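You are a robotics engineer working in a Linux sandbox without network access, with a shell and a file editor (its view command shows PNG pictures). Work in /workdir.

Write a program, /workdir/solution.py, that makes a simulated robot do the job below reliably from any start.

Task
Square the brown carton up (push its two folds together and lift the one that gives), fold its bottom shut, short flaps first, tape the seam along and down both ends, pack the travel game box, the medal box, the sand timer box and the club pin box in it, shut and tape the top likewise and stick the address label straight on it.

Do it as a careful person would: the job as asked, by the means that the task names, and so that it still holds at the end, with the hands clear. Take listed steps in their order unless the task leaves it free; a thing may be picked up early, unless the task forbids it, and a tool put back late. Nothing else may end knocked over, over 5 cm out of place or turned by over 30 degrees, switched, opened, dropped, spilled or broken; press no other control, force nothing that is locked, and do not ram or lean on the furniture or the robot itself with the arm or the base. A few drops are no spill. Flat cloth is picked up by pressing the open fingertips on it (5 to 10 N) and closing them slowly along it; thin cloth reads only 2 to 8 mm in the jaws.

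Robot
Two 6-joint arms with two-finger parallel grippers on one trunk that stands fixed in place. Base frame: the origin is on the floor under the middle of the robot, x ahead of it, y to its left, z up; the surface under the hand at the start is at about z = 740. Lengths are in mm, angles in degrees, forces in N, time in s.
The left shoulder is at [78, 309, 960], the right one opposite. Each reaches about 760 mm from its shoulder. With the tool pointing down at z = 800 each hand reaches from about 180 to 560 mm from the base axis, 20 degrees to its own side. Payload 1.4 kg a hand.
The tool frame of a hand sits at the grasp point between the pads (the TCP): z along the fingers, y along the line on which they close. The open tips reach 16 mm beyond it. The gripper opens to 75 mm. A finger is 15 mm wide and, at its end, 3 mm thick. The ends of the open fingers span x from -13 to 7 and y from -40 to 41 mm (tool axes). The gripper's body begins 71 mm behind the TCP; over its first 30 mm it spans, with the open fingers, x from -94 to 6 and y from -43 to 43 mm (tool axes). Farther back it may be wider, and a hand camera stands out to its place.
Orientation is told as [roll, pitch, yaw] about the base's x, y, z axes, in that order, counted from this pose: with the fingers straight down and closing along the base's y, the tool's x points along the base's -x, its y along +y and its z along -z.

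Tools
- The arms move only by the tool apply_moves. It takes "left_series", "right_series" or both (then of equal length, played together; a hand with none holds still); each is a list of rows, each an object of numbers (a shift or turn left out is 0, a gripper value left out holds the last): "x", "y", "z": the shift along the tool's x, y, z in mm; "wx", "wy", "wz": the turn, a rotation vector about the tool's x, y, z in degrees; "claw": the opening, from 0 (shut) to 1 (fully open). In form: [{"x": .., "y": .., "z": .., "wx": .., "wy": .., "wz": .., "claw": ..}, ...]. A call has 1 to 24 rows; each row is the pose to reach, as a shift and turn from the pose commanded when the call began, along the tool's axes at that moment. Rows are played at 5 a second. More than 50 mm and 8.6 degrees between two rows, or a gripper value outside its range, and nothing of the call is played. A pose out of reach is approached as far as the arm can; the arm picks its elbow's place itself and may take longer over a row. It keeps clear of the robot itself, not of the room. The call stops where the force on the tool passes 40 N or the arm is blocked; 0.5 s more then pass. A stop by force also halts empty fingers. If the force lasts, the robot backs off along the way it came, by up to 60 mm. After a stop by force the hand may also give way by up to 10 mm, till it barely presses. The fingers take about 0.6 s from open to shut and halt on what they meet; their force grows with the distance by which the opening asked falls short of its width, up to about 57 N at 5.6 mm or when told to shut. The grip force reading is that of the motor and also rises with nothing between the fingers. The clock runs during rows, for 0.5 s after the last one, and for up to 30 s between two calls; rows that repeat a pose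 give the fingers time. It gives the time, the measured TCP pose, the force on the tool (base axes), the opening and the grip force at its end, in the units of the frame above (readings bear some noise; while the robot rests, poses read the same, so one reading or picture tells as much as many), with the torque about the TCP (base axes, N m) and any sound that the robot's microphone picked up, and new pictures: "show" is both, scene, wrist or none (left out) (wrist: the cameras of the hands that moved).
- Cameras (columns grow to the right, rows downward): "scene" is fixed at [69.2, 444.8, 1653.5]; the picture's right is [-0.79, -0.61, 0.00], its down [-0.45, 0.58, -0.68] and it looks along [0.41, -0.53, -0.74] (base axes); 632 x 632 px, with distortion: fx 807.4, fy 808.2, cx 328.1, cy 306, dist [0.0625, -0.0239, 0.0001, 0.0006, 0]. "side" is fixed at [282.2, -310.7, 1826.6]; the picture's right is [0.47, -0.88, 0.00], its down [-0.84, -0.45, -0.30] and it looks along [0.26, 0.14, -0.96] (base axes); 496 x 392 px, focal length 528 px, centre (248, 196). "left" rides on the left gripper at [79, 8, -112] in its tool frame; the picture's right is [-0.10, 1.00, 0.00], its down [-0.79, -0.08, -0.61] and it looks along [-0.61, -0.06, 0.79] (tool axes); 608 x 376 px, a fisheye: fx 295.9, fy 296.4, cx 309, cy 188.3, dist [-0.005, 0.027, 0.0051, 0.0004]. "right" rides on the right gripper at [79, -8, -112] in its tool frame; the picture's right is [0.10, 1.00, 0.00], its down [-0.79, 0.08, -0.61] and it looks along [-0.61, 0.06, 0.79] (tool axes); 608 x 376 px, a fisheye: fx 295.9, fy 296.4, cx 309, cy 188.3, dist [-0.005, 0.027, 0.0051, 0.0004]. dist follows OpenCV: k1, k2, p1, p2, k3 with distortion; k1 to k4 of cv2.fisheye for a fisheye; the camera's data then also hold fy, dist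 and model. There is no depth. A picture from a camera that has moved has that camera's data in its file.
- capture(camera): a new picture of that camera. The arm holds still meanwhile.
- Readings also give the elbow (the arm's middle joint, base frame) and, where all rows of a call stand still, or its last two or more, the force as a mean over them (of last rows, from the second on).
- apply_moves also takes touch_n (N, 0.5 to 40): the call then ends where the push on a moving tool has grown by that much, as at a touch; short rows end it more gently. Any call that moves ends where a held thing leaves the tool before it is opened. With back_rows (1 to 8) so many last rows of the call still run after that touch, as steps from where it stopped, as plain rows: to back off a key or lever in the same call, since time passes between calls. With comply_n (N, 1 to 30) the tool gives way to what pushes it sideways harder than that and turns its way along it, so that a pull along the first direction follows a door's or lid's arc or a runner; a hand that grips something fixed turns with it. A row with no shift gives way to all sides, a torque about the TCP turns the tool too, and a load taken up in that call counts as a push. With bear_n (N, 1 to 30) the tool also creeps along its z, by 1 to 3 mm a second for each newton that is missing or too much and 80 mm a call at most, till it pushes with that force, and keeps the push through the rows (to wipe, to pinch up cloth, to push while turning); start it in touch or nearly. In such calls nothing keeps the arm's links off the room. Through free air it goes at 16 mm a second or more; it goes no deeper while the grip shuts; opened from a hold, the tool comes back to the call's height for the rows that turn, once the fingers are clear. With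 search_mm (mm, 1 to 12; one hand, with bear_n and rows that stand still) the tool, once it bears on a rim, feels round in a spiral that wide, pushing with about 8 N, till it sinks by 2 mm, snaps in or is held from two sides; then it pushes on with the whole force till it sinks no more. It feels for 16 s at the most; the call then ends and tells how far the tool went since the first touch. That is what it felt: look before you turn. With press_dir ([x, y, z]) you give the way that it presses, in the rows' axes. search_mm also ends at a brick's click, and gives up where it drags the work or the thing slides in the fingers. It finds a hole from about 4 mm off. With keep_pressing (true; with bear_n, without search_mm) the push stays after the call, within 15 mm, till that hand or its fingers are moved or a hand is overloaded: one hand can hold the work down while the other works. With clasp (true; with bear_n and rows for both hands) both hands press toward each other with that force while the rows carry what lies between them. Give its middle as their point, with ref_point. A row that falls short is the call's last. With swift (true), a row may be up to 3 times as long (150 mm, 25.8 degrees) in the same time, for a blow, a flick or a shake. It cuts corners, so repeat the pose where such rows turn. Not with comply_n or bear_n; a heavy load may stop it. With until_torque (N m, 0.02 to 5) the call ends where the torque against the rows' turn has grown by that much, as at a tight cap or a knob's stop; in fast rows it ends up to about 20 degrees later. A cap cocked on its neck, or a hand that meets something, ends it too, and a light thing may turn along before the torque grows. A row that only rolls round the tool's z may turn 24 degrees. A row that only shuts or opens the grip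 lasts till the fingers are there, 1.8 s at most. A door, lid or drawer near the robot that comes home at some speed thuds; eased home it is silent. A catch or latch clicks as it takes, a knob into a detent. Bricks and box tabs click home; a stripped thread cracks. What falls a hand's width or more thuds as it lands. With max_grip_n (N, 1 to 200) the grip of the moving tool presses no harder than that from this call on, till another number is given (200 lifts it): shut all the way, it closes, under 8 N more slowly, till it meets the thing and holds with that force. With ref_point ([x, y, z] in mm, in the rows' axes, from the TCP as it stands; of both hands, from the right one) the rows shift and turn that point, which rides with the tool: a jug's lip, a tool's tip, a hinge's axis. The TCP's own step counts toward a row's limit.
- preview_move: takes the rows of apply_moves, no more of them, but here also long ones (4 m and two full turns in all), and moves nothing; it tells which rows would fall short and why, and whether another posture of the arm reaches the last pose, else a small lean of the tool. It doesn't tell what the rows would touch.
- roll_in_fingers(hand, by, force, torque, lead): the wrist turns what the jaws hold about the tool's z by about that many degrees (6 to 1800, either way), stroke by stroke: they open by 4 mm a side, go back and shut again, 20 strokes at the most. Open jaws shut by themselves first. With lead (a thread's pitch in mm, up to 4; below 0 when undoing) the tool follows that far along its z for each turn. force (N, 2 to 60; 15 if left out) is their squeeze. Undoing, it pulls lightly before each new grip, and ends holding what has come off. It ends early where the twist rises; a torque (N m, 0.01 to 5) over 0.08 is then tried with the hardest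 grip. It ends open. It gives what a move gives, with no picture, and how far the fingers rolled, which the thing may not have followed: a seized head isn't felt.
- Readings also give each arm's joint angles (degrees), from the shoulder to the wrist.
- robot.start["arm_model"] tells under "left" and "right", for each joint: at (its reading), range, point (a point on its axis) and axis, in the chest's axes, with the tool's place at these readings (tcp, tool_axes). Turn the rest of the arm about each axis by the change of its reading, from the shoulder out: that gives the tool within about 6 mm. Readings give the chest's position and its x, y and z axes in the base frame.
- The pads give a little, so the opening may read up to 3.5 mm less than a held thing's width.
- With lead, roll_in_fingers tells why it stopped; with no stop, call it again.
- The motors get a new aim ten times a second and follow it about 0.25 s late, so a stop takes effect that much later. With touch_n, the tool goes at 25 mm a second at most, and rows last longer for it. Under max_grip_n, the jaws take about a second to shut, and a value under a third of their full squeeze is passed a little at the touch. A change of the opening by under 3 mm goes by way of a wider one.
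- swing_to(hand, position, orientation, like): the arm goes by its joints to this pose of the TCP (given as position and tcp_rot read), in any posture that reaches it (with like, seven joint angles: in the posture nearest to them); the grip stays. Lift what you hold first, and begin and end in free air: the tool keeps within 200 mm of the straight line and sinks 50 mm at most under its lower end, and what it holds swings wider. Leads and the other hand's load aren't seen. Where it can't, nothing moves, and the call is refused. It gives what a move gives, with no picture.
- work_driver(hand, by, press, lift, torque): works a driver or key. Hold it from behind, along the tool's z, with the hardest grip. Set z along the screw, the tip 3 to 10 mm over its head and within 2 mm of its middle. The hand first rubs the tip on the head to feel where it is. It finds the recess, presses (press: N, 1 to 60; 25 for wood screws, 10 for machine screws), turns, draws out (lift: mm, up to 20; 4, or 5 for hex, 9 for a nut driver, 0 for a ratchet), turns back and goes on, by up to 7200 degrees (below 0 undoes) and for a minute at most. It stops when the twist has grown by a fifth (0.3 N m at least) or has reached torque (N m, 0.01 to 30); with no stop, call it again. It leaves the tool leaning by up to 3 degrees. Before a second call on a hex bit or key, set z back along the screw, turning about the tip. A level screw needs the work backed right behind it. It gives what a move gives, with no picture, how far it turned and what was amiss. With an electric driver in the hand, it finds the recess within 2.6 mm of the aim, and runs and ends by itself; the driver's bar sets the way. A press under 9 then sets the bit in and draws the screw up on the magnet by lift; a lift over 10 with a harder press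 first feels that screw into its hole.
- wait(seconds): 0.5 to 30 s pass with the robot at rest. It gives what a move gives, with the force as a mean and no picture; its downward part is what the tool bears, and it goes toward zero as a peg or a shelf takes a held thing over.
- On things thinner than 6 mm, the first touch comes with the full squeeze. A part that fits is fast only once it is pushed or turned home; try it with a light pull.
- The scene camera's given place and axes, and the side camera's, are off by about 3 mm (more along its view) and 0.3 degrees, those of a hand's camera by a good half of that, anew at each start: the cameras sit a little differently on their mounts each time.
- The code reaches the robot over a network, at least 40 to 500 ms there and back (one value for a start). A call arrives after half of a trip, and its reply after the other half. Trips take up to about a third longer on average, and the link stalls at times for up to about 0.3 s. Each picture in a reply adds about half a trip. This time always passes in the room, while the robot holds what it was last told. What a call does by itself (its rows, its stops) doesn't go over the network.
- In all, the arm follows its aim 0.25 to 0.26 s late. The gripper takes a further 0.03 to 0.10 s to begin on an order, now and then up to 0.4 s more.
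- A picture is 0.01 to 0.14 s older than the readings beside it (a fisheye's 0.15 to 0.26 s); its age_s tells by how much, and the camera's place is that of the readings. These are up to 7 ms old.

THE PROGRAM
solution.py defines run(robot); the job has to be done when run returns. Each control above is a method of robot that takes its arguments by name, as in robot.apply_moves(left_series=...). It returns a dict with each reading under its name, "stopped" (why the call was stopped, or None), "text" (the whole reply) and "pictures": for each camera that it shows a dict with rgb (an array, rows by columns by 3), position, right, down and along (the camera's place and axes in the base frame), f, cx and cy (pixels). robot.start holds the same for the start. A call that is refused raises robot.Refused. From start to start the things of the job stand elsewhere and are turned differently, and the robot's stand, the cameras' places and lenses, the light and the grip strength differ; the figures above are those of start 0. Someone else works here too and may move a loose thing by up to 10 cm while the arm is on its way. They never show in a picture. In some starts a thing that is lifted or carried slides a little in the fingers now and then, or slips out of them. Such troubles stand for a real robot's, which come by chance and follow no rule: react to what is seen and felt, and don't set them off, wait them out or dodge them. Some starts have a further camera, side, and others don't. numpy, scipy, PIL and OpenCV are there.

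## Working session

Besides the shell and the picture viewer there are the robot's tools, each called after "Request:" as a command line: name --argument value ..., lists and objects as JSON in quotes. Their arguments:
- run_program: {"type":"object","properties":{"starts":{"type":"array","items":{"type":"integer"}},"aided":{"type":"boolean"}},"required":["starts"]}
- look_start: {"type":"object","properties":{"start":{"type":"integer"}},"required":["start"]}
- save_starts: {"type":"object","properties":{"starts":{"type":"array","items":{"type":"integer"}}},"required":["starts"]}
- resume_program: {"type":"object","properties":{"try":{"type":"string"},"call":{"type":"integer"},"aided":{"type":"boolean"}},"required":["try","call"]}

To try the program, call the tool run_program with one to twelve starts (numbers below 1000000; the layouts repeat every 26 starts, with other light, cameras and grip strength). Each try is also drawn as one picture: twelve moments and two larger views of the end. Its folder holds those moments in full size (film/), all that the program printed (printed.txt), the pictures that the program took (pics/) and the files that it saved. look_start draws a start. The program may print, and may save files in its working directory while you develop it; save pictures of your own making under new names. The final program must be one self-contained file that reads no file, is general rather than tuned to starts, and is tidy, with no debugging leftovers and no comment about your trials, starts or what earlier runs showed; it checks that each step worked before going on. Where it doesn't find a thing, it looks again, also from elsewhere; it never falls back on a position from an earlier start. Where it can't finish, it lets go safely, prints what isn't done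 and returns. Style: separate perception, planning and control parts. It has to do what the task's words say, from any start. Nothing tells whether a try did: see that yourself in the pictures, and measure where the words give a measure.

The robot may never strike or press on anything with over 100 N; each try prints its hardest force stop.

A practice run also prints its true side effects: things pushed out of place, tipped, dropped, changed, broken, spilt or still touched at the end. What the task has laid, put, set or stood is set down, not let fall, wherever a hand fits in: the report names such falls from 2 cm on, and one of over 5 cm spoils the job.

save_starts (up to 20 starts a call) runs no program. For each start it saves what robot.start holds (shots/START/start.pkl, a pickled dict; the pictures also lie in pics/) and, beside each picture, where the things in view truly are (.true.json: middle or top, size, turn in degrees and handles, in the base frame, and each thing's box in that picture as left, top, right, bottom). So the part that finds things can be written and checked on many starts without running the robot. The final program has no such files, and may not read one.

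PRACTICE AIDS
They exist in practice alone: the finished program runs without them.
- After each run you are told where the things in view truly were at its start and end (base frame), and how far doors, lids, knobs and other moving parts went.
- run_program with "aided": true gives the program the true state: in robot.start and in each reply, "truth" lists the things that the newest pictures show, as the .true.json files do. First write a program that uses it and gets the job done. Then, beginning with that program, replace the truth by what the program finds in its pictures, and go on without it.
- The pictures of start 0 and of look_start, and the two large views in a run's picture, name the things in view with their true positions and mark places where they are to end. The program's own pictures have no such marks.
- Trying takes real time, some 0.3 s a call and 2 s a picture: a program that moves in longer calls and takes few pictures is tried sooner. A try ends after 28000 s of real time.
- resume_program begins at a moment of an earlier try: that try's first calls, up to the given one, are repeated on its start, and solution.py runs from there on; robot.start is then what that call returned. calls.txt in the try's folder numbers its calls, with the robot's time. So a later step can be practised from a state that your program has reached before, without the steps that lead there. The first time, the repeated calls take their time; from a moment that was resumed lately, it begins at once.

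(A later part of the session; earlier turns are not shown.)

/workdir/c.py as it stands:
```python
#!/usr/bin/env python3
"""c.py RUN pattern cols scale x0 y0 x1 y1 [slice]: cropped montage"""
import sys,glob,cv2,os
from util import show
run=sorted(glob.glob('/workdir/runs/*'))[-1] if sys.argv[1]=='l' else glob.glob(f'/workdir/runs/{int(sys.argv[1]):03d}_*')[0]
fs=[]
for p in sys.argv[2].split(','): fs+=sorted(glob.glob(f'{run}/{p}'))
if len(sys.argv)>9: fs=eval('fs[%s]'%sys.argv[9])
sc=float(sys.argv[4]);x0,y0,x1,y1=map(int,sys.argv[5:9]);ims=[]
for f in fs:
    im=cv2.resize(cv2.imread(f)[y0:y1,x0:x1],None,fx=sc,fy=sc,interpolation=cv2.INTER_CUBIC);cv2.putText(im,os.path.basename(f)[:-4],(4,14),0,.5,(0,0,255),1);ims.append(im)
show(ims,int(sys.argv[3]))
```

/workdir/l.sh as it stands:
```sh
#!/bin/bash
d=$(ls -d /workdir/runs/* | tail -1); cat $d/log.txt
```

Request:
resume_program --try "026_start19" --call 105 --aided true

```text
start 19: the program ran to its end; ended at 350 s after 34 calls; force stops 0; side effects: prize carton back bottom is still touched; picture: runs/030_start19/film.png
truly, at the start (base frame, mm): brown carton middle [385.0, -185.0, 742.0], turned -90.0 degrees; travel game box middle [277.0, 9.0, 757.0], turned -129.0 degrees; brown carton inside top [340.0, -185.0, 818.0], turned -90.0 degrees; medal box middle [562.0, -93.0, 753.0], turned -63.0 degrees; sand timer box middle [274.0, 145.0, 757.0], turned 165.0 degrees; club pin box middle [452.0, 147.0, 752.0], turned -104.0 degrees; address label middle [526.0, 70.0, 815.0], turned -90.0 degrees; brown carton left bottom flap middle [300.0, -150.0, 748.0], turned to 0.0 degrees (shut 90.0, open 0.0); brown carton front bottom flap middle [296.0, -185.0, 742.0], turned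 to 0.0 degrees (shut 90.0, open 0.0); brown carton left wall middle [385.0, -150.0, 748.0], turned to 2.0 degrees (shut 90.0, open 0.0); label feeder middle [561.0, 70.0, 777.0], turned -90.0 degrees; brown carton left top flap middle [470.0, -150.0, 748.0], turned to 0.0 degrees (shut 90.0, open 0.0); brown carton back bottom flap middle [296.0, -335.0, 751.0], turned to 0.0 degrees (shut 90.0, open 0.0); brown carton front top flap middle [474.0, -185.0, 742.0], turned to 0.0 degrees (shut 90.0, open 0.0); brown carton back wall middle [385.0, -335.0, 751.0], turned to 178.0 degrees (shut 90.0, open 0.0); brown carton right bottom flap middle [300.0, -370.0, 744.0], turned to -0.0 degrees (shut 90.0, open 0.0)
truly, at the end (base frame, mm): brown carton middle [374.0, -208.0, 866.0], turned -51.0 degrees; travel game box middle [277.0, 9.0, 757.0], turned -129.0 degrees; brown carton inside top [434.0, -160.0, 912.0], turned -51.0 degrees; medal box middle [562.0, -93.0, 753.0], turned -63.0 degrees; sand timer box middle [274.0, 145.0, 757.0], turned 165.0 degrees; club pin box middle [452.0, 147.0, 752.0], turned -104.0 degrees; address label middle [526.0, 70.0, 815.0], turned -90.0 degrees; brown carton back bottom flap middle [497.0, -118.0, 957.0], turned to 1.4 degrees (shut 90.0, open 0.0); brown carton front bottom flap middle [396.0, -191.0, 943.0], turned to 47.8 degrees (shut 90.0, open 0.0); brown carton back wall middle [498.0, -117.0, 868.0], turned to 92.6 degrees (shut 90.0, open 0.0); brown carton left bottom flap middle [389.0, -106.0, 915.0], turned to 88.7 degrees (shut 90.0, open 0.0); brown carton front top flap middle [375.0, -207.0, 778.0], turned to -0.1 degrees (shut 90.0, open 0.0); brown carton right bottom flap middle [483.0, -220.0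, 910.0], turned to 95.5 degrees (shut 90.0, open 0.0); brown carton left wall middle [367.0, -75.0, 867.0], turned to 87.4 degrees (shut 90.0, open 0.0); brown carton right wall middle [506.0, -250.0, 867.0], turned to 87.4 degrees (shut 90.0, open 0.0); brown carton back top flap middle [498.0, -117.0, 779.0], turned to 1.3 degrees (shut 90.0, open 0.0)
truly, parts that move: brown carton left bottom flap turns from 90 (shut) to 0 (open) degrees: 0 at the start, 0 to 90 on the way, 88.7 at the end; brown carton front bottom flap turns from 90 (shut) to 0 (open) degrees: 0 at the start, 0 to 90.3 on the way, 47.8 at the end; brown carton left wall turns from 90 (shut) to 0 (open) degrees: 2 at the start, 2 to 89.2 on the way, 87.4 at the end; brown carton left top flap turns from 90 (shut) to 0 (open) degrees: 0 at the start, 0 to 0 on the way, -0 at the end; brown carton back bottom flap turns from 90 (shut) to 0 (open) degrees: 0 at the start, 0 to 6.3 on the way, 1.4 at the end; brown carton front top flap turns from 90 (shut) to 0 (open) degrees: 0 at the start, -0.1 to 3 on the way, -0.1 at the end; brown carton back wall turns from 90 (shut) to 0 (open) degrees: 178 at the start, 90.8 to 178 on the way, 92.6 at the end; brown carton right bottom flap turns from 90 (shut) to 0 (open) degrees: -0 at the start, -0 to 96.1 on the way, 95.5 at the end
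```

```bash
cd /workdir; ./l.sh | sed 's/tilt 90 z.816, 917\]//' | cut -c1-150 | grep -v 'pre\|^far'; ./c.py l 'pics/*side.png' 5 0.9 150 30 440 330 1::3
```

```text
pivot m 22 c 11 z [0.15, 0.85, -0.5] x [-0.9, 0.33, 0.29]
[109] down l pt [347.2 -83.2 870. ] err [ 0.2 -0.1  4. ] [-0.1  0.1 -0.1] F [ 5.7 -7.1 -2. ] w 74.9
[109] down r pt [ 495.8 -258.8  869. ] err [ 2.9 -1.8  3. ] [-0.7 -1.3  0.1] F [-3.7  4.8 -0.2] w 0.0
  [111] T: c@[363, -218, 866] yaw -48 ; back bottom=0.0; front bottom=0.0; left bottom=87.6; right bottom=95.8
travel right 4 16
travel left 4 18
[115] on l pt [ 467.7 -106.6  901.5] err [-2.2  0.8 -5.5] [0.1 0.7 0. ] F [-2.4 -1.   0.5] w 0.0
[115] on r pt [ 362.9 -216.   980.8] err [0.5 2.4 1.5] [ 0.2 -0.5  0.9] F [ 2.5  1.6 -0.6] w 74.9
  [116] T: c@[360, -219, 869] yaw -49 tilt 91 z[818, 919]; back bottom=0.0; front bottom=5.2; left bottom=87.6; right bottom=95.7
[117] top 20 l pt [ 469.2 -107.9  904.5] err [-0.8 -0.5 -2.6] [0.2 0.3 0.1] F [-3.6 -2.2  0.4] w 0.0
[117] top 20 r pt [ 373.8 -204.2  976.7] err [-2.8  2.2 -0.5] [0.7 0.1 1. ] F [ 5.1  3.2 -3.6] w 74.9
  [118] T: c@[361, -217, 868] yaw -49 tilt 91 z[818, 919]; back bottom=0.0; front bottom=18.4; left bottom=87.7; right bottom=95.7
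[119] top 45 l pt [ 470.  -106.9  904.4] err [ 0.   0.5 -2.6] [0.3 0.3 0.2] F [-2.9 -2.1  0.4] w 0.0
[119] top 45 r pt [ 384.  -195.3  953. ] err [-5.1  0.6 -3.1] [0.3 1.3 0.5] F [ 5.   3.5 -6.9] w 74.9
  [120] T: c@[361, -217, 866] yaw -50 ; back bottom=0.0; front bottom=43.4; left bottom=88.4; right bottom=95.7
[121] top 70 l pt [ 471.4 -106.7  905.1] err [ 1.5  0.7 -2. ] [ 0.4 -0.2  0.5] F [-1.4 -0.4  0.4] w 0.0
[121] top 70 r pt [ 394.2 -188.   932.3] err [-5.9 -1.3 -5.8] [-0.5  1.5  0.3] F [ 2.2  1.8 -7.5] w 74.6
  [122] T: c@[361, -217, 866] yaw -50 ; back bottom=0.0; front bottom=74.8; left bottom=89.3; right bottom=95.7
[123] top 90 l pt [ 472.2 -106.1  904.5] err [ 2.3  1.3 -2.6] [ 0.3 -0.2  0.6] F [-0.7  0.5  0.4] w 0.0
[123] top 90 r pt [ 402.8 -186.2  918.6] err [-1.8 -3.3 -1.4] [-0.5  0.9 -0.4] F [ 1.2  1.2 -8.8] w 74.9
  [124] T: c@[361, -217, 866] yaw -50 ; back bottom=0.0; front bottom=90.3; left bottom=90.0; right bottom=95.7
  [126] T: c@[361, -218, 866] yaw -49 ; back bottom=0.0; front bottom=48.2; left bottom=88.6; right bottom=95.7
[128] on l pt [ 462.1 -110.5  973.1] err [-5.5 -1.1 -4.3] [ 0.2  1.2 -0.7] F [-2.2 -2.1 -0.3] w 0.0
[128] on r pt [ 359.  -219.7  907.8] err [-0.9  0.7 -1.2] [0.1 0.2 0.3] F [1.8 1.3 0.8] w 74.9
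  [129] T: c@[362, -217, 866] yaw -50 tilt 87 z[816, 917]; back bottom=5.4; front bottom=48.0; left bottom=88.6; right bottom=95.7
[130] top 20 l pt [ 450.7 -114.5  959.9] err [ -1.8   3.  -11.8] [1.  1.4 0.2] F [-4.7 -3.2 -2.1] w 0.0
[130] top 20 r pt [ 353.4 -221.4  901.7] err [-6.5 -1.  -7.3] [-0.4  2.2 -0. ] F [5.1 3.8 0.5] w 74.9
  [131] T: c@[362, -217, 864] yaw -51 tilt 78 z[814, 914]; back bottom=6.3; front bottom=48.0; left bottom=88.7; right bottom=95.7
[132] top 45 l pt [ 452.3 -112.2  928.8] err [ 17.5  20.2 -32.2] [5.  0.1 4. ] F [-5.8 -3.7 -1.7] w 0.0
[132] top 45 r pt [ 348.4 -222.3  896.9] err [-11.4  -1.8 -12.1] [-0.6  3.4 -0. ] F [4.8 3.3 0.3] w 74.9
  [133] T: c@[358, -220, 863] yaw -51 tilt 76 z[813, 912]; back bottom=1.4; front bottom=48.0; left bottom=88.7; right bottom=95.7
[134] top 70 l pt [ 451.  -109.5  898.9] err [ 29.   33.6 -41.8] [ 8.4 -1.   6.4] F [-5.1 -5.  -1.6] w 0.0
[134] top 70 r pt [ 345.2 -224.6  893.6] err [-14.6  -4.2 -15.4] [-1.   4.6 -0.7] F [ 4.6  3.2 -0.3] w 74.9
  [135] T: c@[350, -226, 866] yaw -52 tilt 86 z[816, 917]; back bottom=1.3; front bottom=47.9; left bottom=88.7; right bottom=95.6
[136] top 90 l pt [457.6 -99.5 867.3] err [ 29.3  45.  -52.7] [10.5 -0.2  7.7] F [-4.2 -3.8 -1.5] w 0.0
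[136] top 90 r pt [ 345.6 -224.6  894.1] err [-14.3  -4.1 -14.9] [-0.9  4.4 -0.6] F [ 3.8  2.5 -0.5] w 74.9
  [137] T: c@[350, -226, 866] yaw -51 ; back bottom=1.3; front bottom=47.9; left bottom=88.7; right bottom=95.6
  [139] T: c@[374, -208, 866] yaw -51 tilt 89 z[816, 917]; back bottom=1.4; front bottom=47.8; left bottom=88.7; right bottom=95.5
```

View /workdir/view/a.jpg

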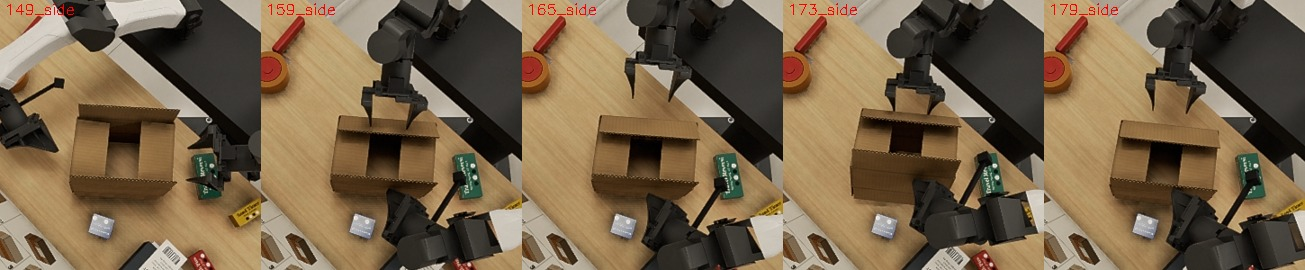

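```bash
cd /workdir; ls; wc -l src/*.py exp/*.py; cat mk.sh
```

```text
ba.py
c.py
dry.log
dry.py
exp
fit0.py
fit1.py
kin0.py
l.sh
mk.sh
mont.py
pics
runs
shots
solution.py
src
start0
t1.py
t10.py
t11.py
t12.py
t13.py
t14.py
t2.py
t3.py
t4.py
t5.py
t6.py
t7.py
t8.py
t9.py
util.py
v.py
view
   53 src/body.py
  191 src/ctl0.py
   59 src/edge0.py
  235 src/geom.py
  153 src/vk.py
   60 src/x1.py
   10 exp/e1.py
   18 exp/e10.py
   19 exp/e11.py
   21 exp/e12.py
   17 exp/e13.py
   18 exp/e14.py
   16 exp/e15.py
   32 exp/e16.py
   18 exp/e17.py
   24 exp/e18.py
   37 exp/e19.py
   17 exp/e2.py
   14 exp/e3.py
   15 exp/e4.py
   22 exp/e5.py
   23 exp/e6.py
   16 exp/e7.py
   17 exp/e8.py
   14 exp/e9.py
 1119 total
#!/bin/bash
# usage: mk.sh exp.py
cat src/geom.py src/body.py src/edge0.py src/ctl0.py src/x1.py src/vk.py $1 > solution.py
python3 dry.py 2>&1 | tail -3
```

```bash
cd /workdir; cat src/geom.py src/body.py src/ctl0.py
```

```text
import math

import cv2
import numpy as np
from scipy.spatial.distance import cdist
from scipy.spatial.transform import Rotation

# ----------------------------------------------------------------------------
# Geometry: poses are 4 x 4 matrices in the base frame, in mm and degrees
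# ----------------------------------------------------------------------------
X, Y, Z = np.eye(3)
FINGERS_DOWN = np.diag([-1.0, 1.0, -1.0])


def vec(*values):
    return np.array(values, float)


def unit(v):
    return np.asarray(v, float) / (np.linalg.norm(v) + 1e-12)


def turn(axis, degrees):
    return cv2.Rodrigues(unit(axis) * math.radians(degrees))[0]


def rotvec(R):
    return Rotation.from_matrix(R[:3, :3]).as_rotvec(degrees=True)


def from_rotvec(w):
    return cv2.Rodrigues(np.radians(np.asarray(w, float)))[0]


def pose(p=(0, 0, 0), R=np.eye(3)):
    T = np.eye(4)
    T[:3, :3], T[:3, 3] = R, p
    return T


def inv(T):
    return pose(-T[:3, :3].T @ T[:3, 3], T[:3, :3].T)


def apply(T, points):
    return np.asarray(points, float) @ T[:3, :3].T + T[:3, 3]


def shifted(T, d):
    return pose(T[:3, 3] + d, T[:3, :3])


def about(point, axis, degrees):
    """The motion that turns about a line."""
    R = turn(axis, degrees)
    return pose(np.asarray(point, float) - R @ point, R)


def axes(z, x=None, y=None):
    """A rotation with this z axis and with its x (or y) axis near the given one."""
    z = unit(z)
    if x is None:
        x = np.cross(y, z)
    x = unit(x - np.dot(x, z) * z)
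    return np.column_stack([x, np.cross(z, x), z])


def rpy_to_rot(rpy):
    return Rotation.from_euler("xyz", rpy, degrees=True).as_matrix() @ FINGERS_DOWN


def rot_to_rpy(R):
    return Rotation.from_matrix(R[:3, :3] @ FINGERS_DOWN).as_euler("xyz", degrees=True)


def blend(A, B, s):
    R = A[:3, :3] @ from_rotvec(s * rotvec(A[:3, :3].T @ B[:3, :3]))
    return pose((1 - s) * A[:3, 3] + s * B[:3, 3], R)


def gap(A, B):
    """Distance and angle between two poses."""
    cos = (np.trace(A[:3, :3].T @ B[:3, :3]) - 1) / 2
    return np.linalg.norm(A[:3, 3] - B[:3, 3]), math.degrees(math.acos(min(1.0, max(-1.0, cos))))


def wrap(degrees, period=360.0):
    return (degrees + period / 2) % period - period / 2


def heading(v):
    return math.degrees(math.atan2(v[1], v[0]))


def level(degrees):
    return vec(math.cos(math.radians(degrees)), math.sin(math.radians(degrees)), 0)


# ----------------------------------------------------------------------------
# The arms' kinematics
# ----------------------------------------------------------------------------
SIDE = {"left": 1.0, "right": -1.0}
ARM_BASE = {hand: vec(60, 300 * s, 960) for hand, s in SIDE.items()}
SHOULDER_OUT, UPPER_ARM, WRIST_LINK = 20.0, 264.0, 74.0
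FOREARM, FOREARM_BEND = math.hypot(245, 60), math.atan2(60, 245)
WRIST_IN_TOOL = vec(-44, 0, -166.3)
JOINT_RANGE = np.array([[-148, 173], [-88, 118], [2, 175], [-88, 88], [2, 178], [-118, 118]], float)


def solve_arm(hand, T):
    """Joint angles and the points shoulder, elbow, wrist pitch, wrist for a pose; None out of reach."""
    R = T[:3, :3]
    wrist = T[:3, 3] + R @ WRIST_IN_TOOL
    d = wrist - ARM_BASE[hand]
    azimuth = math.atan2(d[1], d[0])
    out = vec(math.cos(azimuth), math.sin(azimuth), 0)
    normal = vec(-out[1], out[0], 0)
    z = R[:, 2]
    link = z - (z @ normal) * normal
    size = math.sqrt(link @ link)
    if size < 1e-3:
        return None
    link = link / size
    u = math.hypot(d[0], d[1]) - SHOULDER_OUT - WRIST_LINK * (link @ out)
    v = d[2] - WRIST_LINK * link[2]
    cos = (u * u + v * v - UPPER_ARM ** 2 - FOREARM ** 2) / (2 * UPPER_ARM * FOREARM)
    if abs(cos) > 1:
        return None
    bend = math.acos(cos)
    upper = math.atan2(v, u) + math.atan2(FOREARM * math.sin(bend), UPPER_ARM + FOREARM * cos)
    fore = upper - bend - FOREARM_BEND
    pitch = math.atan2(link[2], link @ out)
    x_unrolled = link[2] * out - (link @ out) * Z
    y_unrolled = vec(z[1] * x_unrolled[2] - z[2] * x_unrolled[1], z[2] * x_unrolled[0] - z[0] * x_unrolled[2],
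                     z[0] * x_unrolled[1] - z[1] * x_unrolled[0])
    roll = math.atan2(R[:, 0] @ y_unrolled, R[:, 0] @ x_unrolled)
    s = SIDE[hand]
    q = np.degrees([-s * azimuth, math.pi / 2 - upper, bend + FOREARM_BEND, fore - pitch,
                    math.pi / 2 + s * math.asin(max(-1.0, min(1.0, z @ normal))), -s * roll])
    q[3] = wrap(q[3])
    shoulder = ARM_BASE[hand] + SHOULDER_OUT * out
    elbow = shoulder + UPPER_ARM * (math.cos(upper) * out + math.sin(upper) * Z)
    return q, np.array([shoulder, elbow, wrist - WRIST_LINK * link, wrist])


def arm_frames(hand, q):
    """The tool's pose, and each joint's point and axis, for joint angles."""
    s = SIDE[hand]
    points = np.array([[0, 0, 0], [20, 0, 0], [20, 0, 264], [265, 0, 324], [339, 0, 324], [339, 0, 324]]) + ARM_BASE[hand]
    joint_axes = np.array([-s * Z, Y, Y, Y, s * Z, -s * X])
    T = np.eye(4)
    for i, angle in enumerate(q - vec(0, 0, 90, 0, 90, 0)):
        step = about(points[i], joint_axes[i], angle)
        points[i], joint_axes[i] = apply(T, points[i]), T[:3, :3] @ joint_axes[i]
        T = T @ step
    return T @ pose(ARM_BASE[hand] + [505.3, 0, 280], np.column_stack([-Z, Y, X])), points, joint_axes


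def joint_margin(hand, T):
    """Degrees left to the nearest joint limit or to the stretched elbow; negative out of reach."""
    solution = solve_arm(hand, T)
    if solution is None:
        return -90.0
    q = solution[0]
    return min(np.min(q - JOINT_RANGE[:, 0]), np.min(JOINT_RANGE[:, 1] - q), q[2] - 24.0)


# ----------------------------------------------------------------------------
# Cameras
# ----------------------------------------------------------------------------
class View:
    """One picture with its camera."""

    def __init__(self, picture, name=""):
        self.name = name
        self.rgb = np.asarray(picture["rgb"])
        R = np.column_stack([picture["right"], picture["down"], picture["along"]]).astype(float)
        u, _, vt = np.linalg.svd(R)
        self.T = pose(picture["position"], u @ vt)
        self.focal = vec(picture["f"], picture.get("fy", picture["f"]))
        self.centre = vec(picture["cx"], picture["cy"])
        self.dist = np.asarray(picture.get("dist", np.zeros(5)), float)
        self.fisheye = picture.get("model") == "fisheye"
        self.size = self.rgb.shape[1], self.rgb.shape[0]

    @property
    def position(self):
        return self.T[:3, 3]

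    def project(self, points):
        return self.pixels((np.asarray(points, float) - self.T[:3, 3]) @ self.T[:3, :3])

    def pixels(self, p):
        """Pixels of points in the camera's own frame."""
        x, y, z = p[..., 0], p[..., 1], p[..., 2]
        k = self.dist
        if self.fisheye:
            r = np.hypot(x, y) + 1e-9
            a = np.arctan2(r, z)
            a2 = np.minimum(a * a, 3.0)
            s = a * (1 + a2 * (k[0] + a2 * (k[1] + a2 * (k[2] + a2 * k[3])))) / r
            u, v = x * s, y * s
        else:
            z = np.maximum(z, 1e-3)
            x, y = x / z, y / z
            r2 = np.minimum(x * x + y * y, 1.0)
            s = 1 + r2 * (k[0] + r2 * (k[1] + r2 * k[4]))
            u = x * s + 2 * k[2] * x * y + k[3] * (r2 + 2 * x * x)
            v = y * s + 2 * k[3] * x * y + k[2] * (r2 + 2 * y * y)
        return np.stack([u, v], -1) * self.focal + self.centre - 0.5

    def rays(self, pixels):
        """Unit directions in the base frame."""
        d = (np.asarray(pixels, float) + 0.5 - self.centre) / self.focal
        k = self.dist
        if self.fisheye:
            r = np.hypot(d[..., 0], d[..., 1]) + 1e-9
            a = r.copy()
            for _ in range(10):
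                a2 = a * a
                a = r / (1 + a2 * (k[0] + a2 * (k[1] + a2 * (k[2] + a2 * k[3]))))
            own = np.concatenate([d * (np.sin(a) / r)[..., None], np.cos(a)[..., None]], -1)
        else:
            own = np.concatenate([d, np.ones_like(d[..., :1])], -1)
            for _ in range(6):
                own[..., :2] += d - (self.pixels(own) + 0.5 - self.centre) / self.focal
            own /= np.linalg.norm(own, axis=-1, keepdims=True)
        return own @ self.T[:3, :3].T

    def on_plane(self, pixels, z):
        d = self.rays(pixels)
        return self.position + d * ((z - self.position[2]) / np.minimum(d[..., 2], -1e-6))[..., None]

    def inside(self, pixels, margin=0):
        return np.all((pixels >= margin) & (pixels <= vec(*self.size) - 1 - margin), axis=-1)

# ----------------------------------------------------------------------------
# The robot's own shape, as balls (x, y, z, radius)
# ----------------------------------------------------------------------------
def _line(a, b, radius, step):
    n = max(1, math.ceil(np.linalg.norm(np.subtract(b, a)) / step))
    return np.column_stack([np.linspace(a, b, n + 1), np.full(n + 1, radius)])


def _finger():
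    """A finger that closes toward -y and whose pad lies in y = 0."""
    profile = [(17, -7, 4, 3), (8, -14, 4.5, 5.5), (0, -20, 5, 8), (-12, -31, 5.5, 11.5), (-25, -42, 6, 15),
               (-35, -56, 7, 18), (-45, -70, 7.5, 21), (-54, -94, 8, 24)]
    return np.vstack([_line((x0, y, z), (x1, y, z), 0, 14) for z, x0, x1, thick in profile for y in (0, thick)])


FINGER = _finger()
PALM = np.vstack([_line((x, -33, -76), (x, 33, -76), 12, 16) for x in (-83, -63, -43, -23, -3)]
                 + [_line((-44, 0, -112), (-44, 0, -185), 30, 18), _line((-10, 0, -120), (70, 0, -120), 7, 12)])
RAILS = np.array([[x, 0, -68, 8] for x in (-86, -65, -43, -21, 0)], float)


def hand_balls(hand, opening):
    """The hand in its tool frame; the fingers come first."""
    flip = vec(1, -1, 1, 1)
    finger, rail = FINGER + [0, opening / 2, 0, 0], RAILS + [0, max(35.0, opening / 2 + 16), 0, 0]
    return np.vstack([finger, finger * flip, rail, rail * flip, PALM, [[85, 8 * SIDE[hand], -117, 17]]])


def arm_balls(hand, joints):
    """The arm in the base frame, from the points that solve_arm gives."""
    shoulder, elbow, pitch, wrist = joints
    link = unit(wrist - pitch)
    out = unit((shoulder - ARM_BASE[hand]) * [1, 1, 0])
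    over = (link @ out) * Z - link[2] * out
    fore = unit(pitch - elbow)
    crook = elbow + 60 * ((fore @ out) * Z - fore[2] * out)
    parts = [(shoulder, elbow, 42, 6), (crook, pitch, 38, 8), (wrist + 40 * over, wrist + 75 * over, 34, 2),
             (pitch, pitch + 50 * over + 40 * link, 36, 3)]
    return np.vstack([np.column_stack([np.linspace(a, b, n), np.full(n, r)]) for a, b, r, n in parts])


def placed(T, balls):
    return np.column_stack([apply(T, balls[:, :3]), balls[:, 3]])


def box_distance(balls, T, half):
    d = np.abs((balls[:, :3] - T[:3, 3]) @ T[:3, :3]) - half
    return np.linalg.norm(np.maximum(d, 0), axis=1) + np.minimum(d.max(1), 0) - balls[:, 3]


def ball_distance(a, b):
    return (cdist(a[:, :3], b[:, :3]) - a[:, 3:] - b[:, 3]).min()

import builtins, pickle, os, glob
_LOG = open("log.txt", "a")
def print(*a, **k):
    builtins.print(*a, **k, file=_LOG, flush=True)
HANDS = ("left", "right")
np.set_printoptions(precision=1, suppress=True, linewidth=170)
ERR19 = {"right": vec(0.44,0.12,-0.07,0.35,0.53,-4.3), "left": vec(-0.53,1.08,-0.66,2.42,0.95,-3.65)}
TIP = vec(0, 0, 16)
STIFFNESS = vec(80, 80, 80, 10, 10, 10) * 1000 * math.pi / 180   # N mm per degree

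def levers(hand, q, point):
    T, p, a = arm_frames(hand, q)
    return np.cross(a, apply(T, point) - p)

class Aim:
    def __init__(self, T, force=(0, 0, 0), point=TIP):
        self.T, self.force, self.point = T, vec(*force), vec(*point)
    def toward(self, o, s):
        return Aim(blend(self.T, o.T, s), self.force + s * (o.force - self.force), self.point + s * (o.point - self.point))
def as_aim(a): return a if isinstance(a, Aim) else Aim(a)

class Rig:
    def __init__(self, robot, err=ERR19, state=None):
        self.robot = robot
        self.err = err
        self.last = robot.start
        self.n = 0
        self.states = {}
        self.load = {h: None for h in HANDS}
        if state:
            run, n = state
            S = pickle.load(open(glob.glob(f"/workdir/runs/{run:03d}_*")[0] + "/states.pkl", "rb"))
            self.states = {k: v for k, v in S.items() if k <= n}
            self.cmd, aim, self.last = (dict(d) for d in S[max(self.states)])
            self.aim = {h: Aim(*a) for h, a in aim.items()}
            self.n = n
        else:
            self.cmd = {h: self.nominal(h) for h in HANDS}
            self.aim = {h: Aim(self.read(h)) for h in HANDS}

    def keep(self):
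        self.n += 1
        self.states[self.n] = (dict(self.cmd), {h: (a.T, a.force, a.point) for h, a in self.aim.items()}, {k: v for k, v in self.last.items() if k != "pictures"})
        pickle.dump(self.states, open("states.pkl", "wb"))

    def nominal(self, hand):
        return pose(self.last[hand + "_position"], rpy_to_rot(self.last[hand + "_tcp_rot"]))

    def q(self, hand):
        return np.delete(self.last[hand + "_joint angles"], 2)

    def read(self, hand):
        return arm_frames(hand, self.q(hand) + self.err[hand])[0]

    def command(self, hand, aim):
        T = aim.T
        s = solve_arm(hand, T)
        if s is None: raise RuntimeError(f"out of reach {hand} {T[:3,3]} {rot_to_rpy(T)}")
        q = s[0] - self.err[hand] + levers(hand, s[0], aim.point) @ aim.force / STIFFNESS
        if self.load[hand] is not None:
            q = q + levers(hand, s[0], self.load[hand][1]) @ (Z * self.load[hand][0]) / STIFFNESS
        if np.any(q < JOINT_RANGE[:,0]+.5) or np.any(q > JOINT_RANGE[:,1]-.5) or q[2] < 16: raise RuntimeError(f"limit {hand} {T[:3,3]} {rot_to_rpy(T)} {q}")
        return arm_frames(hand, q)[0]

    def force(self, hand):
        q = self.q(hand)
        tau = (solve_arm(hand, self.cmd[hand])[0] - q) * STIFFNESS
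        if self.load[hand] is not None: tau = tau - levers(hand, q, self.load[hand][1]) @ (Z * self.load[hand][0])
        w = 1 / vec(600, 600, 600, 100, 100, 100)
        return np.linalg.lstsq(levers(hand, q, self.aim[hand].point) * w[:, None], tau * w, rcond=None)[0]

    def rows(self, hand, poses, claw):
        B = inv(self.cmd[hand])
        out = []
        for i, T in enumerate(poses):
            D = B @ T
            row = dict(zip(("x", "y", "z", "wx", "wy", "wz"), map(float, [*D[:3, 3], *rotvec(D)])))
            if claw is not None:
                row["claw"] = float(claw)
            out.append(row)
        return out

    def play(self, paths, claw=None, **options):
        claw = claw or {}
        n = max(len(p) for p in paths.values())
        paths = {h: list(p) + [p[-1]] * (n - len(p)) for h, p in paths.items()}
        cmds = {h: [self.command(h, T) for T in p] for h, p in paths.items()}
        for i in range(0, n, 24):
            args = {h + "_series": self.rows(h, c[i:i + 24], claw.get(h)) for h, c in cmds.items()}
            self.last = self.robot.apply_moves(**args, **options)
            extra = [l for l in self.last["text"].split("\n") if not l.startswith(("stops so", "time", "left_", "right_", "chest", "left joints", "right joints"))]
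            if extra: print("  TEXT", extra)
            for h in paths:
                self.aim[h], self.cmd[h] = paths[h][:i + 24][-1], cmds[h][:i + 24][-1]
            bad = self.last["stopped"] or "out of reach" in self.last["text"]
            if bad:
                print("STOP", self.last["stopped"])
                for h in paths:
                    self.aim[h], self.cmd[h] = Aim(self.read(h)), self.nominal(h)
            self.keep()
            if bad: return False
        return True

    def go(self, left=None, right=None, step=40, spin=7.5, claw=None, hold=0, **options):
        goals = {h: [as_aim(a) for a in (g if isinstance(g, list) else [g])] for h, g in (("left", left), ("right", right)) if g is not None}
        paths = {h: [] for h in goals}
        at = {h: self.aim[h] for h in goals}
        for k in range(max(len(g) for g in goals.values())):
            to = {h: g[min(k, len(g) - 1)] for h, g in goals.items()}
            gaps = np.array([gap(self.command(h, at[h]), self.command(h, to[h])) for h in goals] + [gap(at[h].T, to[h].T) for h in goals])
            n = max(1, math.ceil((gaps / [step, spin]).max()))
            for h in goals:
                paths[h] += [at[h].toward(to[h], (i + 1) / n) for i in range(n)]
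            at = to
        for h in paths:
            paths[h] += [paths[h][-1]] * hold
        return self.play(paths, claw, **options)

    def joints(self, left=None, right=None, claw=None, hold=0):
        paths = {}
        for h, T in (("left", left), ("right", right)):
            if T is None: continue
            a, b = solve_arm(h, self.aim[h].T)[0], solve_arm(h, T)[0]
            for n in range(1, 200):
                p = [arm_frames(h, a + (b - a) * i / n)[0] for i in range(n + 1)]
                if all(gap(A, B)[0] < 42 and gap(A, B)[1] < 7.8 for A, B in zip(p, p[1:])): break
            paths[h] = [Aim(T) for T in p[1:] + [p[-1]] * hold]
        return self.play(paths, claw)

    def grip(self, hand, claw, **options):
        return self.play({hand: [self.aim[hand]] * 4}, {hand: claw}, **options)

    def wait(self, s):
        self.last = self.robot.wait(seconds=s); self.keep()

    def look(self, camera, keys=None):
        r = self.robot.capture(camera=camera)
        self.keep()
        self.seen = r
        v = View(r["pictures"][camera], camera)
        if camera in HANDS: v.T = self.read(camera) @ inv(self.nominal(camera)) @ v.T
        pickle.dump((v.T, {h: self.read(h) for h in HANDS}, r["pictures"][camera], r.get("truth")), open(f"v{self.n:03d}_{camera}.pkl", "wb"))
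        if keys: show_truth(r, keys, self.n)
        return v

    def tell(self, tag="", hands=HANDS):
        for h in hands:
            T, A = self.read(h), self.aim[h]
            print(f"[{self.n}] {tag} {h[0]} pt", apply(T, A.point), "err", apply(T, A.point) - apply(A.T, A.point), rotvec(T[:3,:3] @ A.T[:3,:3].T), "F", self.force(h),
                  "w", self.last[h + "_width"])

CAMERA_IN_TOOL = {h: pose([79, 8 * s, -112], axes([-0.6087, -0.061 * s, 0.791], x=[-0.098 * s, 0.995, 0])) for h, s in SIDE.items()}
HAND_POINTS = np.array([[0,40,16],[0,-40,16],[-94,43,-71],[-94,-43,-71],[6,43,-71],[6,-43,-71],[95,0,-112],[-44,0,-200]],float)
def viewpoint(hand, eye, target, floor=810, prefer=None):
    best=None
    for off in ([0,-10],[0,-18],[15,-15],[-15,-15],[30,-20],[-30,-20]):
      for a in range(0,360,10):
        R = axes(vec(*target)-vec(*eye), x=[0.01,1,0]) @ turn(Z,a) @ turn(Y,off[0]) @ turn(X,off[1])
        T = pose(eye,R) @ inv(CAMERA_IN_TOOL[hand])
        m = joint_margin(hand,T)
        low = apply(T,HAND_POINTS)[:,2].min()
        s = min(m,15)-max(0,floor-low)*2-np.hypot(*off)*0.1
        if prefer is not None: s-=gap(T,prefer)[1]*0.02
        if best is None or s>best[0]: best=(s,T)
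    return best

def truth(r):
    return {t['name'].replace('brown carton','c').strip():t for t in (r.get('truth') or [])}
def show_truth(r, keys=None, n=""):
    T=truth(r); out=[]
    for k,t in sorted(T.items()):
        if keys and k!='c' and not any(j in k for j in keys): continue
        if 'now' in t: out.append(f"{k[2:].replace(' flap','')}={t['now']:.1f}")
        elif 'inside' not in k: out.append(f"{k}@{[int(v) for v in t['centre']]} yaw {t['yaw']:.0f} tilt {t['tilt']} z{[int(v) for v in t['foot_top_z']]}")
    print(f'  [{n}] T:', '; '.join(out))

def tip_pose(p, z, x=None, y=None, point=TIP):
    R = axes(z, x=x, y=y)
    return pose(vec(*p) - R @ point, R)
def tip(p, z, x=None, y=None, point=TIP, force=(0,0,0)):
    return Aim(tip_pose(p, z, x, y, point), force, point)
sin = lambda a: math.sin(math.radians(a))
cos = lambda a: math.cos(math.radians(a))
ROLLER=vec(141,-50,0)
def grasp(t,gx=-45,flip=True,gz=0):
    return pose([gx,-17,gz],axes([sin(t),0,-cos(t)],y=-Y if flip else Y))
def gun(c,psi,s,z,lean):
    d=level(psi);gx=-Z*cos(lean)-d*sin(lean);gy=-d*cos(lean)+Z*sin(lean)
    R=np.column_stack([gx,gy,np.cross(gx,gy)])
    return pose(vec(c[0],c[1],z)+d*s-R@ROLLER,R)
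```

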